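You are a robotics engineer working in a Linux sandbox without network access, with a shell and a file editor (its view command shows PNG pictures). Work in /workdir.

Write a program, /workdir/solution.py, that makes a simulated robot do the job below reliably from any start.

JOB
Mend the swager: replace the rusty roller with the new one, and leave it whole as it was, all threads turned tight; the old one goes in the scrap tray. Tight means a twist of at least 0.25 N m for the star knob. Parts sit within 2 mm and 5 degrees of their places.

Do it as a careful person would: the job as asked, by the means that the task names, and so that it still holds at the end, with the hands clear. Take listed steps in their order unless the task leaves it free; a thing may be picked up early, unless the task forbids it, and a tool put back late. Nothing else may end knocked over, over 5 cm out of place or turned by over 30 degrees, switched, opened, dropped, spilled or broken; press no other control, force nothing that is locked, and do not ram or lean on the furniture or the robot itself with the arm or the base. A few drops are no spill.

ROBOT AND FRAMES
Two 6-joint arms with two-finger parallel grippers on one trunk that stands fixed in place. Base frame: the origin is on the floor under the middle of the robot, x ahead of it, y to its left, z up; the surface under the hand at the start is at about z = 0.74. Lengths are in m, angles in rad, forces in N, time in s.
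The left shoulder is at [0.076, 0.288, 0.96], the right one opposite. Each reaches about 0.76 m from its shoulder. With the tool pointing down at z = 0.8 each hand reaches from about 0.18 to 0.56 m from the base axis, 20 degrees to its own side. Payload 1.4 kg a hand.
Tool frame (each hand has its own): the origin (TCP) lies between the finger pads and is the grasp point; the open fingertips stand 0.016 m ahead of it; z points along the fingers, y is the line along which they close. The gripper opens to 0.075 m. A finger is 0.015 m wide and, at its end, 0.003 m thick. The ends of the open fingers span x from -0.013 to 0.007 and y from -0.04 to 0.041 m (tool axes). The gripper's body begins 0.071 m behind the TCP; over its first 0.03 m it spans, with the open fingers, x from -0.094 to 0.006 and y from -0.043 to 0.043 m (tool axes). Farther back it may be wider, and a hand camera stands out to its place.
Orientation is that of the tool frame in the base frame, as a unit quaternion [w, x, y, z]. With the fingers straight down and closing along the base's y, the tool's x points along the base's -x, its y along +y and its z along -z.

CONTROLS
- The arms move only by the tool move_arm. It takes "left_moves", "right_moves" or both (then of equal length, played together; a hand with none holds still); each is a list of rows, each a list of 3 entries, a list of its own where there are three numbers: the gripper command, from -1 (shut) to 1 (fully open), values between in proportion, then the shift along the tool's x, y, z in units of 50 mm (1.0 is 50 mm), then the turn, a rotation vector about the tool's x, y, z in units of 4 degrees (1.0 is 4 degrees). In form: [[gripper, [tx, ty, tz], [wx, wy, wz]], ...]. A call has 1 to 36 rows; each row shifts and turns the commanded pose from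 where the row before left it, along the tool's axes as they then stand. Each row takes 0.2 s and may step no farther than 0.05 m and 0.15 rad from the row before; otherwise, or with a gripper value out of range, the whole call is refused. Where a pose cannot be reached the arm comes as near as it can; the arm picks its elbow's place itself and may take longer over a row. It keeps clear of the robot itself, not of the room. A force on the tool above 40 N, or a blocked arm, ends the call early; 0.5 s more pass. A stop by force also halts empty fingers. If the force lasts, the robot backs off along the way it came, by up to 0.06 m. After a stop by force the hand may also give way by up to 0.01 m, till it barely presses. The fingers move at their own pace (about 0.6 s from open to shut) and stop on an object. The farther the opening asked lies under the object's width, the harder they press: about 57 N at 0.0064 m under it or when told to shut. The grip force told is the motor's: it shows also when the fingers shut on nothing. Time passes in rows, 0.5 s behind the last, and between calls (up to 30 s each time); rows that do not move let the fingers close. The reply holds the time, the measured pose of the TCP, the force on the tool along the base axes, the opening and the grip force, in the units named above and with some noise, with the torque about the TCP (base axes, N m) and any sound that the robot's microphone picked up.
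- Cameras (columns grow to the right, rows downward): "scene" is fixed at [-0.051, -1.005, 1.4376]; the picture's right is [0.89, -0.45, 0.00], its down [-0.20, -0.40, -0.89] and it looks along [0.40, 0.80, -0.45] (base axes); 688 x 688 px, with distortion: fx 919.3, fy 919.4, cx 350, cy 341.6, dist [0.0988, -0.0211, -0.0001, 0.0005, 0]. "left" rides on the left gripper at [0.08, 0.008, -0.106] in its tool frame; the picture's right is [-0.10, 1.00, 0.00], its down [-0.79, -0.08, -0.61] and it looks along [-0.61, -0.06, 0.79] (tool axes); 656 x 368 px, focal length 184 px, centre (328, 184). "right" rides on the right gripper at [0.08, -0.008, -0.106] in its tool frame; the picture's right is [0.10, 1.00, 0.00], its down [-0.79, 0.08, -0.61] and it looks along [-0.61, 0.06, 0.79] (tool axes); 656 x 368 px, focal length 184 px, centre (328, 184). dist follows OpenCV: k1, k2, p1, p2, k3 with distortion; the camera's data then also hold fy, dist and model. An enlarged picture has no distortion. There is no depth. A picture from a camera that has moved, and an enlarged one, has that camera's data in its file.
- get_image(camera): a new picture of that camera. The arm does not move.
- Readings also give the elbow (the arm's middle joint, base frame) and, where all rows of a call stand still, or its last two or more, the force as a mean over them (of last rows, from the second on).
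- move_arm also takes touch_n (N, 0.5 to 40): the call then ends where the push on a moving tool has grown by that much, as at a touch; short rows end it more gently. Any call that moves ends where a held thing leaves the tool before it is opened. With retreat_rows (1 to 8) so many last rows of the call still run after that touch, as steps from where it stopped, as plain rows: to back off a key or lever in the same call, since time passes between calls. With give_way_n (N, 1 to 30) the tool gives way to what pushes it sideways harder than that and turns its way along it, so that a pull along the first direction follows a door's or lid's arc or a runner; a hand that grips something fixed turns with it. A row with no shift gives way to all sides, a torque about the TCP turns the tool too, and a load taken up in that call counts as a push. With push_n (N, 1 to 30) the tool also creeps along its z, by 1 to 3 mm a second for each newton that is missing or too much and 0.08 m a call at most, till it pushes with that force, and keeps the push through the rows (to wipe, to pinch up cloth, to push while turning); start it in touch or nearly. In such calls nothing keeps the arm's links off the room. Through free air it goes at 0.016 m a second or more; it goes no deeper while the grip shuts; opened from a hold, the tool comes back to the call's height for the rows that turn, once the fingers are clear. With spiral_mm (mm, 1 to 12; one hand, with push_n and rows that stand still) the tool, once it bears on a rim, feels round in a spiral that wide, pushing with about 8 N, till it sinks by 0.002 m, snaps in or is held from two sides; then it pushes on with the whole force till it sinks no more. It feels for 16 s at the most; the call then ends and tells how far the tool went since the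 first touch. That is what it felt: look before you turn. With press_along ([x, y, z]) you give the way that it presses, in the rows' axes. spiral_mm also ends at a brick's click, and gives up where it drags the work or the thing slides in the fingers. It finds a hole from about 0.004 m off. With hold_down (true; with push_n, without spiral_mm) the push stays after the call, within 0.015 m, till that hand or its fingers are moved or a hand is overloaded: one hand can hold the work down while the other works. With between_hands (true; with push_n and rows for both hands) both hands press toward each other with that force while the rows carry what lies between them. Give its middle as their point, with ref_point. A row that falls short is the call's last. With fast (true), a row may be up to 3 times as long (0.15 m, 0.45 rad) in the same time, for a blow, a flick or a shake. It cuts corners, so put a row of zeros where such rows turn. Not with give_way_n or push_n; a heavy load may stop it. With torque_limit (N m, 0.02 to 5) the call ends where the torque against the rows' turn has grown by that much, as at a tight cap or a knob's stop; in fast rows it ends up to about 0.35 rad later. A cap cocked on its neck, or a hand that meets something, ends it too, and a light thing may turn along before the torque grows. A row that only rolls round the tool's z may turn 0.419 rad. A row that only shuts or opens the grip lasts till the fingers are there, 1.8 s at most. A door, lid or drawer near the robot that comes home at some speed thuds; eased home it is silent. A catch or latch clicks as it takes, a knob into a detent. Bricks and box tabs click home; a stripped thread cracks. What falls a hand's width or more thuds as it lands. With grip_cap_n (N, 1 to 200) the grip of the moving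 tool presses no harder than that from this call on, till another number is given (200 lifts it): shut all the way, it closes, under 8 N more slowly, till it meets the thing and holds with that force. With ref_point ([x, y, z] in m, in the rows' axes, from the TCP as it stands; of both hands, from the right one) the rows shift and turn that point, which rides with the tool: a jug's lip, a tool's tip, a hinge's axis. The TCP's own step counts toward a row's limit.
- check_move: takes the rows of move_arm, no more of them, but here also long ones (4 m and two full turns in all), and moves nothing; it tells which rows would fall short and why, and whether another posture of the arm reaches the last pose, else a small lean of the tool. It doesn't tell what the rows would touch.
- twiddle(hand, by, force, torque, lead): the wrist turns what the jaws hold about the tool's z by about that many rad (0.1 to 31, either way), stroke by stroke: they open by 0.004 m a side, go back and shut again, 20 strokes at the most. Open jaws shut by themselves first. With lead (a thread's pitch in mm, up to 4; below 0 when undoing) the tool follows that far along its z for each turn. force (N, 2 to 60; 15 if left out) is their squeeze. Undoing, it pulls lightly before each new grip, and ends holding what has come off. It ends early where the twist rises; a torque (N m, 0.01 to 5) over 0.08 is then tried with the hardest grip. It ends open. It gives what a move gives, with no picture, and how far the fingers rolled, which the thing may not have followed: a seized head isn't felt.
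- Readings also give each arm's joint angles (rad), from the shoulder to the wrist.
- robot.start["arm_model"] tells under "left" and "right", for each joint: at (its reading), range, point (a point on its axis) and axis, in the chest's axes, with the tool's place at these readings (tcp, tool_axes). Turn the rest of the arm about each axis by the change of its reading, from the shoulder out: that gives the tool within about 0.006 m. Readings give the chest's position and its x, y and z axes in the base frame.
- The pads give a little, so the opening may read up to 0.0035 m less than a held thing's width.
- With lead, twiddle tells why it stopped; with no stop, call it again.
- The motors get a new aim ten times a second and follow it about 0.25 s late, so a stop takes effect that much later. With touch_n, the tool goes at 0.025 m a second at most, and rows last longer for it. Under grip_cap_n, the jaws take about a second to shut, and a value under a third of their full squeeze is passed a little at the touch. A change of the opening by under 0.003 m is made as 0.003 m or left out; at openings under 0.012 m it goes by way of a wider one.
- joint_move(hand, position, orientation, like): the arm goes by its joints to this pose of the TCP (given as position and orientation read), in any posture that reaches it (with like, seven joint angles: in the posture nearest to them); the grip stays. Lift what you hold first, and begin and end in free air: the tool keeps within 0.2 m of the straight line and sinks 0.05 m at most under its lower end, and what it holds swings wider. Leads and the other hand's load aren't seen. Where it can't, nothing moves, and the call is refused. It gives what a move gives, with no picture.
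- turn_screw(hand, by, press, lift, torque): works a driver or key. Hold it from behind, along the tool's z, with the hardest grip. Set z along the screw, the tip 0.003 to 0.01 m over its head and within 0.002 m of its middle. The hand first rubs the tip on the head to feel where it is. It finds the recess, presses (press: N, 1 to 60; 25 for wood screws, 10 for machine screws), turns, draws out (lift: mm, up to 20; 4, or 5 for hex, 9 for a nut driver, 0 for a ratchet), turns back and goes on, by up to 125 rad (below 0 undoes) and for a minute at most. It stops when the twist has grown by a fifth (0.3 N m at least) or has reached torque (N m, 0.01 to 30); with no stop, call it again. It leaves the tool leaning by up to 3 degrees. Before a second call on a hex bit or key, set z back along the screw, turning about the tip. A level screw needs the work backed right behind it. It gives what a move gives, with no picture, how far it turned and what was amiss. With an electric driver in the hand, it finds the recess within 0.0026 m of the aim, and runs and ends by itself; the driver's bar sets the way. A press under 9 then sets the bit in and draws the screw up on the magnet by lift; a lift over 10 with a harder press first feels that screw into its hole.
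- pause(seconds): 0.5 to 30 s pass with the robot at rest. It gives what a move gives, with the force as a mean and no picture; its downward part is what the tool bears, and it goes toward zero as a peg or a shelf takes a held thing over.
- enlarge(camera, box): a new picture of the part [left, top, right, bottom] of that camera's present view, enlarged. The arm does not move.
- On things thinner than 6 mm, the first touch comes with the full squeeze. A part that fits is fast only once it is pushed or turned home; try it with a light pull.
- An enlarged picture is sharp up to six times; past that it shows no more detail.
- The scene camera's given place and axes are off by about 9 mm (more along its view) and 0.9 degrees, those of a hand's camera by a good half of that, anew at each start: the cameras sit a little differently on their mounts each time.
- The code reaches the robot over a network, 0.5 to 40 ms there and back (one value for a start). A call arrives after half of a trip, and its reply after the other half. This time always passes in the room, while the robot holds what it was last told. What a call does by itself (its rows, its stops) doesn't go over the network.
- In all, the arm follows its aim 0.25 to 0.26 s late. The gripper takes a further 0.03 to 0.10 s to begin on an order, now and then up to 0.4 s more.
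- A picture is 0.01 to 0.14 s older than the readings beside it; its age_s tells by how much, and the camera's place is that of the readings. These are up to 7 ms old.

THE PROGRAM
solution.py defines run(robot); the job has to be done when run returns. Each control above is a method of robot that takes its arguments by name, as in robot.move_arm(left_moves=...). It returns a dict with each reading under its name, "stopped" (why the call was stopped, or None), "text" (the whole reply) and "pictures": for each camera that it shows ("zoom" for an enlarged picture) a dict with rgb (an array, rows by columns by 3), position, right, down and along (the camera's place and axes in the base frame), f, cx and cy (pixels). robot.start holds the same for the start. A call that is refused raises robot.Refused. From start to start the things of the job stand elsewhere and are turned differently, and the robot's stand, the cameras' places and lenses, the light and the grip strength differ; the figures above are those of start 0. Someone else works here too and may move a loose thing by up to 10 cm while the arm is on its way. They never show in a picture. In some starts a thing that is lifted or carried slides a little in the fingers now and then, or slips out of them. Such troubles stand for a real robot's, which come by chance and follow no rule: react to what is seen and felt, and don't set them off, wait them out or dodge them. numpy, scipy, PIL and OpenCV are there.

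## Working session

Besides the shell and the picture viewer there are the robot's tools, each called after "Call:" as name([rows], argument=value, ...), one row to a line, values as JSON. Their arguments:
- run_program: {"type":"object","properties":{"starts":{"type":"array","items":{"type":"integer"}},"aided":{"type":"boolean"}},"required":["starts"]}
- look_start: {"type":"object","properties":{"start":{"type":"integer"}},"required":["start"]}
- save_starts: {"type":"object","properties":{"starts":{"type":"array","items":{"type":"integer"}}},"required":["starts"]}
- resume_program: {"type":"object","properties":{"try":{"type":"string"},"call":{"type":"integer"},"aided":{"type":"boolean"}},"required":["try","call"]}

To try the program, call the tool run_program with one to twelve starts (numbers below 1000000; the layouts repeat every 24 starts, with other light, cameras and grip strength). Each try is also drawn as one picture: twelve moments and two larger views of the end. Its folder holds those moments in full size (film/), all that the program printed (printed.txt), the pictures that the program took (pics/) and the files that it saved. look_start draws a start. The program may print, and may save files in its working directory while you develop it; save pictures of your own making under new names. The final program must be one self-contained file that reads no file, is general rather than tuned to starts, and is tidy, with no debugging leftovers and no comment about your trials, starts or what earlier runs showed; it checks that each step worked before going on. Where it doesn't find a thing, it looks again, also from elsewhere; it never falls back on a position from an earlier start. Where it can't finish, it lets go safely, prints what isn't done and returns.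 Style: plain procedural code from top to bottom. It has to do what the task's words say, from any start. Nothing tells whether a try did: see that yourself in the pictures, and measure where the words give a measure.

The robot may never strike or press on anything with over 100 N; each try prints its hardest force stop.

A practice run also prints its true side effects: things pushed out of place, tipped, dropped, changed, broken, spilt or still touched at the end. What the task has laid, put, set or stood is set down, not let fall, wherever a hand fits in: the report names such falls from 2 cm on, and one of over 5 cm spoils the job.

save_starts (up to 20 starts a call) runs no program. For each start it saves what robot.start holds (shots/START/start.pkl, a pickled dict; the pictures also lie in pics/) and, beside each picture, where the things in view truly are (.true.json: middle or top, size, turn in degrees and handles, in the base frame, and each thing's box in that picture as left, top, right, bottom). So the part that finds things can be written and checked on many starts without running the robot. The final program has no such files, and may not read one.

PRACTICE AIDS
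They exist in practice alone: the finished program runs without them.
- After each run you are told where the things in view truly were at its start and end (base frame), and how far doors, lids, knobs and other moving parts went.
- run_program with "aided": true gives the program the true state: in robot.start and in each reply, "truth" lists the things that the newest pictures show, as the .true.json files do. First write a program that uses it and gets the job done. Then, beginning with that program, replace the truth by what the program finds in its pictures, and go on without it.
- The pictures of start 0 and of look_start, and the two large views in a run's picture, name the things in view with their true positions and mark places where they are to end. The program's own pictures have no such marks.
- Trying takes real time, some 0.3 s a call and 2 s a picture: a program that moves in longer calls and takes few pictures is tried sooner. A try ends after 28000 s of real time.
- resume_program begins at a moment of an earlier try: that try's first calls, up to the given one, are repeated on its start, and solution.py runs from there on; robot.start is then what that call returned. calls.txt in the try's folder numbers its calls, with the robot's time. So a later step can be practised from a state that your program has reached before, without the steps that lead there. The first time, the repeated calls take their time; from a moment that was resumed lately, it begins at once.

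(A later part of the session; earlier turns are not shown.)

Call:
run_program(starts=[400,401,402,403,404,405,406,407,408,409,410,411])

```text
start 400: the program ran to its end; ended at 848 s after 556 calls; force stops 0; side effects: none; picture: runs/057_start400/film.png
truly, at the start (base frame, m): new roller middle [0.605, 0.223, 0.752], turned 51.0 degrees; black roller middle [0.48, 0.022, 0.792], turned -90.0 degrees; beading disc middle [0.48, 0.1, 0.801], turned -90.0 degrees; ring spacer middle [0.48, 0.1, 0.83], turned -90.0 degrees; bronze collar middle [0.48, 0.178, 0.82], turned -90.0 degrees; bronze collar middle [0.48, 0.022, 0.82], turned -90.0 degrees; bridge bar middle [0.48, 0.1, 0.843], turned -90.0 degrees; star knob middle [0.48, 0.1, 0.862], turned -90.0 degrees; rusty roller middle [0.48, 0.178, 0.792], turned -90.0 degrees; scrap tray top [0.372, -0.201, 0.744], turned -78.0 degrees; scrap tray middle [0.372, -0.201, 0.752], turned -78.0 degrees
truly, at the end (base frame, m): new roller middle [0.48, 0.178, 0.792], turned 41.0 degrees; black roller middle [0.48, 0.022, 0.792], turned -90.0 degrees; beading disc middle [0.48, 0.1, 0.801], turned -90.0 degrees; ring spacer middle [0.48, 0.1, 0.83], turned -91.0 degrees; bronze collar middle [0.48, 0.178, 0.82], turned -90.0 degrees; bronze collar middle [0.48, 0.022, 0.82], turned -90.0 degrees; bridge bar middle [0.48, 0.099, 0.843], turned -90.0 degrees; star knob middle [0.48, 0.1, 0.862], turned -98.0 degrees; rusty roller middle [0.375, -0.205, 0.756], turned -138.0 degrees; scrap tray top [0.372, -0.201, 0.744], turned -78.0 degrees; scrap tray middle [0.372, -0.201, 0.752], turned -78.0 degrees
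The swager is mended.

start 401: the program ran to its end; ended at 869 s after 563 calls; force stops 0; side effects: none; picture: runs/057_start401/film.png
truly, at the start (base frame, m): new roller middle [0.51, 0.162, 0.752], turned 77.0 degrees; black roller middle [0.48, -0.128, 0.792], turned -90.0 degrees; beading disc middle [0.48, -0.05, 0.801], turned -90.0 degrees; ring spacer middle [0.48, -0.05, 0.83], turned -90.0 degrees; bronze collar middle [0.48, 0.028, 0.82], turned -90.0 degrees; bronze collar middle [0.48, -0.128, 0.82], turned -90.0 degrees; bridge bar middle [0.48, -0.05, 0.843], turned -90.0 degrees; star knob middle [0.48, -0.05, 0.862], turned -90.0 degrees; rusty roller middle [0.48, 0.028, 0.792], turned -90.0 degrees; scrap tray top [0.372, -0.254, 0.744], turned -53.0 degrees; scrap tray middle [0.372, -0.254, 0.752], turned -53.0 degrees
truly, at the end (base frame, m): new roller middle [0.48, 0.028, 0.792], turned 63.0 degrees; black roller middle [0.48, -0.128, 0.792], turned -90.0 degrees; beading disc middle [0.48, -0.05, 0.801], turned -90.0 degrees; ring spacer middle [0.48, -0.05, 0.83], turned -90.0 degrees; bronze collar middle [0.48, 0.028, 0.82], turned -90.0 degrees; bronze collar middle [0.48, -0.128, 0.82], turned -90.0 degrees; bridge bar middle [0.48, -0.049, 0.843], turned -90.0 degrees; star knob middle [0.48, -0.05, 0.862], turned 141.0 degrees; rusty roller middle [0.381, -0.253, 0.756], turned -67.0 degrees; scrap tray top [0.372, -0.254, 0.744], turned -53.0 degrees; scrap tray middle [0.372, -0.254, 0.752], turned -53.0 degrees
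The swager is mended.

start 402: the program ran to its end; ended at 889 s after 588 calls; force stops 0; side effects: none; picture: runs/057_start402/film.png
truly, at the start (base frame, m): new roller middle [0.448, 0.172, 0.752], turned 76.0 degrees; black roller middle [0.43, -0.178, 0.792], turned -90.0 degrees; beading disc middle [0.43, -0.1, 0.801], turned -90.0 degrees; ring spacer middle [0.43, -0.1, 0.83], turned -90.0 degrees; bronze collar middle [0.43, -0.022, 0.82], turned -90.0 degrees; bronze collar middle [0.43, -0.178, 0.82], turned -90.0 degrees; bridge bar middle [0.43, -0.1, 0.843], turned -90.0 degrees; star knob middle [0.43, -0.1, 0.862], turned -90.0 degrees; rusty roller middle [0.43, -0.022, 0.792], turned -90.0 degrees; scrap tray top [0.342, -0.317, 0.744], turned -54.0 degrees; scrap tray middle [0.342, -0.317, 0.752], turned -54.0 degrees; leaflet middle [0.642, -0.022, 0.873], turned -96.0 degrees
truly, at the end (base frame, m): new roller middle [0.43, -0.022, 0.792], turned 47.0 degrees; black roller middle [0.43, -0.178, 0.792], turned -90.0 degrees; beading disc middle [0.43, -0.1, 0.801], turned 179.0 degrees; ring spacer middle [0.43, -0.1, 0.83], turned -90.0 degrees; bronze collar middle [0.43, -0.022, 0.82], turned -90.0 degrees; bronze collar middle [0.43, -0.178, 0.82], turned -90.0 degrees; bridge bar middle [0.43, -0.1, 0.843], turned -90.0 degrees; star knob middle [0.43, -0.1, 0.862], turned -98.0 degrees; rusty roller middle [0.343, -0.32, 0.756], turned -160.0 degrees; scrap tray top [0.342, -0.317, 0.744], turned -54.0 degrees; scrap tray middle [0.342, -0.317, 0.752], turned -54.0 degrees; orange tea tin middle [0.375, 0.75, 0.773], turned -90.0 degrees
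The swager is mended.

start 403: the program ran to its end; ended at 810 s after 528 calls; force stops 0; side effects: none; picture: runs/057_start403/film.png
truly, at the start (base frame, m): new roller middle [0.284, 0.216, 0.752], turned 89.0 degrees; black roller middle [0.43, 0.022, 0.792], turned -90.0 degrees; beading disc middle [0.43, 0.1, 0.801], turned -90.0 degrees; ring spacer middle [0.43, 0.1, 0.83], turned -90.0 degrees; bronze collar middle [0.43, 0.178, 0.82], turned -90.0 degrees; bronze collar middle [0.43, 0.022, 0.82], turned -90.0 degrees; bridge bar middle [0.43, 0.1, 0.843], turned -90.0 degrees; star knob middle [0.43, 0.1, 0.862], turned -90.0 degrees; rusty roller middle [0.43, 0.178, 0.792], turned -90.0 degrees; scrap tray top [0.48, -0.135, 0.744], turned -63.0 degrees; scrap tray middle [0.48, -0.135, 0.752], turned -63.0 degrees; leaflet middle [0.684, 0.234, 0.873], turned -80.0 degrees
truly, at the end (base frame, m): new roller middle [0.43, 0.178, 0.792], turned 145.0 degrees; black roller middle [0.43, 0.022, 0.792], turned -90.0 degrees; beading disc middle [0.43, 0.1, 0.801], turned -91.0 degrees; ring spacer middle [0.43, 0.1, 0.83], turned -20.0 degrees; bronze collar middle [0.43, 0.178, 0.82], turned -90.0 degrees; bronze collar middle [0.43, 0.022, 0.82], turned -90.0 degrees; bridge bar middle [0.43, 0.1, 0.843], turned -90.0 degrees; star knob middle [0.43, 0.1, 0.862], turned 143.0 degrees; rusty roller middle [0.485, -0.138, 0.756], turned -109.0 degrees; scrap tray top [0.48, -0.135, 0.744], turned -63.0 degrees; scrap tray middle [0.48, -0.135, 0.752], turned -63.0 degrees
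The spacer slipped out of the fingers.
The swager is mended.

start 404: the program ran to its end; ended at 889 s after 561 calls; force stops 0; side effects: none; picture: runs/057_start404/film.png
truly, at the start (base frame, m): new roller middle [0.516, 0.222, 0.752], turned -158.0 degrees; black roller middle [0.48, -0.078, 0.792], turned -90.0 degrees; beading disc middle [0.48, 0.0, 0.801], turned -90.0 degrees; ring spacer middle [0.48, 0.0, 0.83], turned -90.0 degrees; bronze collar middle [0.48, 0.078, 0.82], turned -90.0 degrees; bronze collar middle [0.48, -0.078, 0.82], turned -90.0 degrees; bridge bar middle [0.48, 0.0, 0.843], turned -90.0 degrees; star knob middle [0.48, 0.0, 0.862], turned -90.0 degrees; rusty roller middle [0.48, 0.078, 0.792], turned -90.0 degrees; scrap tray top [0.386, -0.219, 0.744], turned -67.0 degrees; scrap tray middle [0.386, -0.219, 0.752], turned -67.0 degrees; leaflet middle [0.715, 0.013, 0.873], turned -100.0 degrees
truly, at the end (base frame, m): new roller middle [0.48, 0.078, 0.792], turned -175.0 degrees; black roller middle [0.48, -0.078, 0.792], turned -90.0 degrees; beading disc middle [0.48, 0.0, 0.801], turned 150.0 degrees; ring spacer middle [0.48, 0.0, 0.83], turned -91.0 degrees; bronze collar middle [0.48, 0.078, 0.82], turned -90.0 degrees; bronze collar middle [0.48, -0.078, 0.82], turned -90.0 degrees; bridge bar middle [0.48, 0.0, 0.843], turned -90.0 degrees; star knob middle [0.48, 0.0, 0.862], turned -99.0 degrees; rusty roller middle [0.39, -0.222, 0.756], turned -111.0 degrees; scrap tray top [0.386, -0.219, 0.744], turned -67.0 degrees; scrap tray middle [0.386, -0.219, 0.752], turned -67.0 degrees
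The swager is mended.

start 405: the program ran to its end; ended at 845 s after 551 calls; force stops 0; side effects: none; picture: runs/057_start405/film.png
truly, at the start (base frame, m): new roller middle [0.299, 0.228, 0.752], turned 40.0 degrees; black roller middle [0.43, -0.028, 0.792], turned -90.0 degrees; beading disc middle [0.43, 0.05, 0.801], turned -90.0 degrees; ring spacer middle [0.43, 0.05, 0.83], turned -90.0 degrees; bronze collar middle [0.43, 0.128, 0.82], turned -90.0 degrees; bronze collar middle [0.43, -0.028, 0.82], turned -90.0 degrees; bridge bar middle [0.43, 0.05, 0.843], turned -90.0 degrees; star knob middle [0.43, 0.05, 0.862], turned -90.0 degrees; rusty roller middle [0.43, 0.128, 0.792], turned -90.0 degrees; scrap tray top [0.375, -0.251, 0.744], turned -92.0 degrees; scrap tray middle [0.375, -0.251, 0.752], turned -92.0 degrees; leaflet middle [0.692, 0.002, 0.873], turned -73.0 degrees
truly, at the end (base frame, m): new roller middle [0.43, 0.128, 0.792], turned 100.0 degrees; black roller middle [0.43, -0.028, 0.792], turned -90.0 degrees; beading disc middle [0.43, 0.05, 0.801], turned -91.0 degrees; ring spacer middle [0.43, 0.05, 0.83], turned -92.0 degrees; bronze collar middle [0.43, 0.128, 0.82], turned -91.0 degrees; bronze collar middle [0.43, -0.028, 0.82], turned -90.0 degrees; bridge bar middle [0.43, 0.05, 0.843], turned -90.0 degrees; star knob middle [0.43, 0.05, 0.862], turned -99.0 degrees; rusty roller middle [0.374, -0.259, 0.756], turned -122.0 degrees; scrap tray top [0.375, -0.251, 0.744], turned -92.0 degrees; scrap tray middle [0.375, -0.251, 0.752], turned -92.0 degrees
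The swager is mended.

start 406: the program ran to its end; ended at 881 s after 581 calls; force stops 0; side effects: none; picture: runs/057_start406/film.png
truly, at the start (base frame, m): new roller middle [0.345, 0.203, 0.752], turned -154.0 degrees; black roller middle [0.48, -0.178, 0.792], turned -90.0 degrees; beading disc middle [0.48, -0.1, 0.801], turned -90.0 degrees; ring spacer middle [0.48, -0.1, 0.83], turned -90.0 degrees; bronze collar middle [0.48, -0.022, 0.82], turned -90.0 degrees; bronze collar middle [0.48, -0.178, 0.82], turned -90.0 degrees; bridge bar middle [0.48, -0.1, 0.843], turned -90.0 degrees; star knob middle [0.48, -0.1, 0.862], turned -90.0 degrees; rusty roller middle [0.48, -0.022, 0.792], turned -90.0 degrees; scrap tray top [0.487, -0.419, 0.744], turned -66.0 degrees; scrap tray middle [0.487, -0.419, 0.752], turned -66.0 degrees
truly, at the end (base frame, m): new roller middle [0.48, -0.022, 0.792], turned -128.0 degrees; black roller middle [0.48, -0.178, 0.792], turned -90.0 degrees; beading disc middle [0.48, -0.1, 0.801], turned 0.0 degrees; ring spacer middle [0.48, -0.1, 0.83], turned -89.0 degrees; bronze collar middle [0.48, -0.022, 0.82], turned -91.0 degrees; bronze collar middle [0.48, -0.178, 0.82], turned -90.0 degrees; bridge bar middle [0.48, -0.1, 0.843], turned -90.0 degrees; star knob middle [0.48, -0.1, 0.862], turned 20.0 degrees; rusty roller middle [0.491, -0.419, 0.756], turned -125.0 degrees; scrap tray top [0.487, -0.419, 0.744], turned -66.0 degrees; scrap tray middle [0.487, -0.419, 0.752], turned -66.0 degrees; purple tea tin middle [0.34, 0.75, 0.773], turned -90.0 degrees
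The swager is mended.

start 407: the program ran to its end; ended at 853 s after 559 calls; force stops 0; side effects: none; picture: runs/057_start407/film.png
truly, at the start (base frame, m): new roller middle [0.386, -0.032, 0.752], turned -86.0 degrees; black roller middle [0.48, -0.078, 0.792], turned -90.0 degrees; beading disc middle [0.48, 0.0, 0.801], turned -90.0 degrees; ring spacer middle [0.48, 0.0, 0.83], turned -90.0 degrees; bronze collar middle [0.48, 0.078, 0.82], turned -90.0 degrees; bronze collar middle [0.48, -0.078, 0.82], turned -90.0 degrees; bridge bar middle [0.48, 0.0, 0.843], turned -90.0 degrees; star knob middle [0.48, 0.0, 0.862], turned -90.0 degrees; rusty roller middle [0.48, 0.078, 0.792], turned -90.0 degrees; scrap tray top [0.432, -0.242, 0.744], turned -106.0 degrees; scrap tray middle [0.432, -0.242, 0.752], turned -106.0 degrees
truly, at the end (base frame, m): new roller middle [0.48, 0.078, 0.792], turned -102.0 degrees; black roller middle [0.48, -0.078, 0.792], turned -90.0 degrees; beading disc middle [0.48, 0.0, 0.801], turned 149.0 degrees; ring spacer middle [0.48, 0.0, 0.83], turned -91.0 degrees; bronze collar middle [0.48, 0.078, 0.82], turned -61.0 degrees; bronze collar middle [0.48, -0.078, 0.82], turned -90.0 degrees; bridge bar middle [0.48, -0.001, 0.843], turned -90.0 degrees; star knob middle [0.48, 0.0, 0.862], turned -41.0 degrees; rusty roller middle [0.437, -0.242, 0.756], turned -91.0 degrees; scrap tray top [0.432, -0.242, 0.744], turned -106.0 degrees; scrap tray middle [0.432, -0.242, 0.752], turned -106.0 degrees
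The knob is not between the fingers.
The swager is mended.

start 408: the program ran to its end; ended at 925 s after 596 calls; force stops 0; side effects: none; picture: runs/057_start408/film.png
truly, at the start (base frame, m): new roller middle [0.529, 0.267, 0.752], turned 114.0 degrees; black roller middle [0.48, -0.078, 0.792], turned -90.0 degrees; beading disc middle [0.48, 0.0, 0.801], turned -90.0 degrees; ring spacer middle [0.48, 0.0, 0.83], turned -90.0 degrees; bronze collar middle [0.48, 0.078, 0.82], turned -90.0 degrees; bronze collar middle [0.48, -0.078, 0.82], turned -90.0 degrees; bridge bar middle [0.48, 0.0, 0.843], turned -90.0 degrees; star knob middle [0.48, 0.0, 0.862], turned -90.0 degrees; rusty roller middle [0.48, 0.078, 0.792], turned -90.0 degrees; scrap tray top [0.413, -0.27, 0.744], turned -108.0 degrees; scrap tray middle [0.413, -0.27, 0.752], turned -108.0 degrees
truly, at the end (base frame, m): new roller middle [0.48, 0.078, 0.792], turned 84.0 degrees; black roller middle [0.48, -0.078, 0.792], turned -90.0 degrees; beading disc middle [0.48, 0.0, 0.801], turned -138.0 degrees; ring spacer middle [0.48, 0.0, 0.83], turned -92.0 degrees; bronze collar middle [0.48, 0.078, 0.82], turned -61.0 degrees; bronze collar middle [0.48, -0.078, 0.82], turned -90.0 degrees; bridge bar middle [0.481, 0.0, 0.843], turned -90.0 degrees; star knob middle [0.48, 0.0, 0.862], turned -103.0 degrees; rusty roller middle [0.419, -0.268, 0.756], turned -117.0 degrees; scrap tray top [0.413, -0.27, 0.744], turned -108.0 degrees; scrap tray middle [0.413, -0.27, 0.752], turned -108.0 degrees
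The rusty roller slipped out of the fingers.
The swager is mended.

start 409: the program ran to its end; ended at 827 s after 551 calls; force stops 0; side effects: none; picture: runs/057_start409/film.png
truly, at the start (base frame, m): new roller middle [0.413, 0.264, 0.752], turned -156.0 degrees; black roller middle [0.43, -0.028, 0.792], turned -90.0 degrees; beading disc middle [0.43, 0.05, 0.801], turned -90.0 degrees; ring spacer middle [0.43, 0.05, 0.83], turned -90.0 degrees; bronze collar middle [0.43, 0.128, 0.82], turned -90.0 degrees; bronze collar middle [0.43, -0.028, 0.82], turned -90.0 degrees; bridge bar middle [0.43, 0.05, 0.843], turned -90.0 degrees; star knob middle [0.43, 0.05, 0.862], turned -90.0 degrees; rusty roller middle [0.43, 0.128, 0.792], turned -90.0 degrees; scrap tray top [0.327, -0.234, 0.744], turned -62.0 degrees; scrap tray middle [0.327, -0.234, 0.752], turned -62.0 degrees; leaflet middle [0.689, -0.078, 0.873], turned -82.0 degrees
truly, at the end (base frame, m): new roller middle [0.43, 0.128, 0.792], turned -178.0 degrees; black roller middle [0.43, -0.028, 0.792], turned -90.0 degrees; beading disc middle [0.43, 0.05, 0.801], turned -155.0 degrees; ring spacer middle [0.43, 0.05, 0.83], turned -89.0 degrees; bronze collar middle [0.43, 0.128, 0.82], turned -86.0 degrees; bronze collar middle [0.43, -0.028, 0.82], turned -90.0 degrees; bridge bar middle [0.431, 0.049, 0.843], turned -90.0 degrees; star knob middle [0.43, 0.05, 0.862], turned -98.0 degrees; rusty roller middle [0.327, -0.239, 0.756], turned -123.0 degrees; scrap tray top [0.327, -0.234, 0.744], turned -62.0 degrees; scrap tray middle [0.327, -0.234, 0.752], turned -62.0 degrees
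The swager is mended.

start 410: the program ran to its end; ended at 826 s after 548 calls; force stops 0; side effects: none; picture: runs/057_start410/film.png
truly, at the start (base frame, m): new roller middle [0.596, 0.275, 0.752], turned 59.0 degrees; black roller middle [0.48, 0.022, 0.792], turned -90.0 degrees; beading disc middle [0.48, 0.1, 0.801], turned -90.0 degrees; ring spacer middle [0.48, 0.1, 0.83], turned -90.0 degrees; bronze collar middle [0.48, 0.178, 0.82], turned -90.0 degrees; bronze collar middle [0.48, 0.022, 0.82], turned -90.0 degrees; bridge bar middle [0.48, 0.1, 0.843], turned -90.0 degrees; star knob middle [0.48, 0.1, 0.862], turned -90.0 degrees; rusty roller middle [0.48, 0.178, 0.792], turned -90.0 degrees; scrap tray top [0.489, -0.194, 0.744], turned -127.0 degrees; scrap tray middle [0.489, -0.194, 0.752], turned -127.0 degrees
truly, at the end (base frame, m): new roller middle [0.48, 0.178, 0.792], turned 43.0 degrees; black roller middle [0.48, 0.022, 0.792], turned -90.0 degrees; beading disc middle [0.48, 0.1, 0.801], turned -90.0 degrees; ring spacer middle [0.48, 0.1, 0.83], turned -90.0 degrees; bronze collar middle [0.48, 0.178, 0.82], turned -90.0 degrees; bronze collar middle [0.48, 0.022, 0.82], turned -90.0 degrees; bridge bar middle [0.48, 0.1, 0.843], turned -90.0 degrees; star knob middle [0.48, 0.1, 0.862], turned -98.0 degrees; rusty roller middle [0.49, -0.197, 0.756], turned -128.0 degrees; scrap tray top [0.489, -0.194, 0.744], turned -127.0 degrees; scrap tray middle [0.489, -0.194, 0.752], turned -127.0 degrees
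The swager is mended.

start 411: the program ran to its end; ended at 863 s after 567 calls; force stops 0; side effects: none; picture: runs/057_start411/film.png
truly, at the start (base frame, m): new roller middle [0.553, 0.166, 0.752], turned 125.0 degrees; black roller middle [0.43, -0.078, 0.792], turned -90.0 degrees; beading disc middle [0.43, 0.0, 0.801], turned -90.0 degrees; ring spacer middle [0.43, 0.0, 0.83], turned -90.0 degrees; bronze collar middle [0.43, 0.078, 0.82], turned -90.0 degrees; bronze collar middle [0.43, -0.078, 0.82], turned -90.0 degrees; bridge bar middle [0.43, 0.0, 0.843], turned -90.0 degrees; star knob middle [0.43, 0.0, 0.862], turned -90.0 degrees; rusty roller middle [0.43, 0.078, 0.792], turned -90.0 degrees; scrap tray top [0.466, -0.301, 0.744], turned -68.0 degrees; scrap tray middle [0.466, -0.301, 0.752], turned -68.0 degrees
truly, at the end (base frame, m): new roller middle [0.43, 0.078, 0.792], turned 105.0 degrees; black roller middle [0.43, -0.078, 0.792], turned -90.0 degrees; beading disc middle [0.43, 0.0, 0.801], turned -90.0 degrees; ring spacer middle [0.43, 0.0, 0.83], turned -90.0 degrees; bronze collar middle [0.43, 0.078, 0.82], turned -90.0 degrees; bronze collar middle [0.43, -0.078, 0.82], turned -90.0 degrees; bridge bar middle [0.43, 0.0, 0.843], turned -90.0 degrees; star knob middle [0.43, 0.0, 0.862], turned -98.0 degrees; rusty roller middle [0.473, -0.305, 0.756], turned -112.0 degrees; scrap tray top [0.466, -0.301, 0.744], turned -68.0 degrees; scrap tray middle [0.466, -0.301, 0.752], turned -68.0 degrees
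The swager is mended.
```

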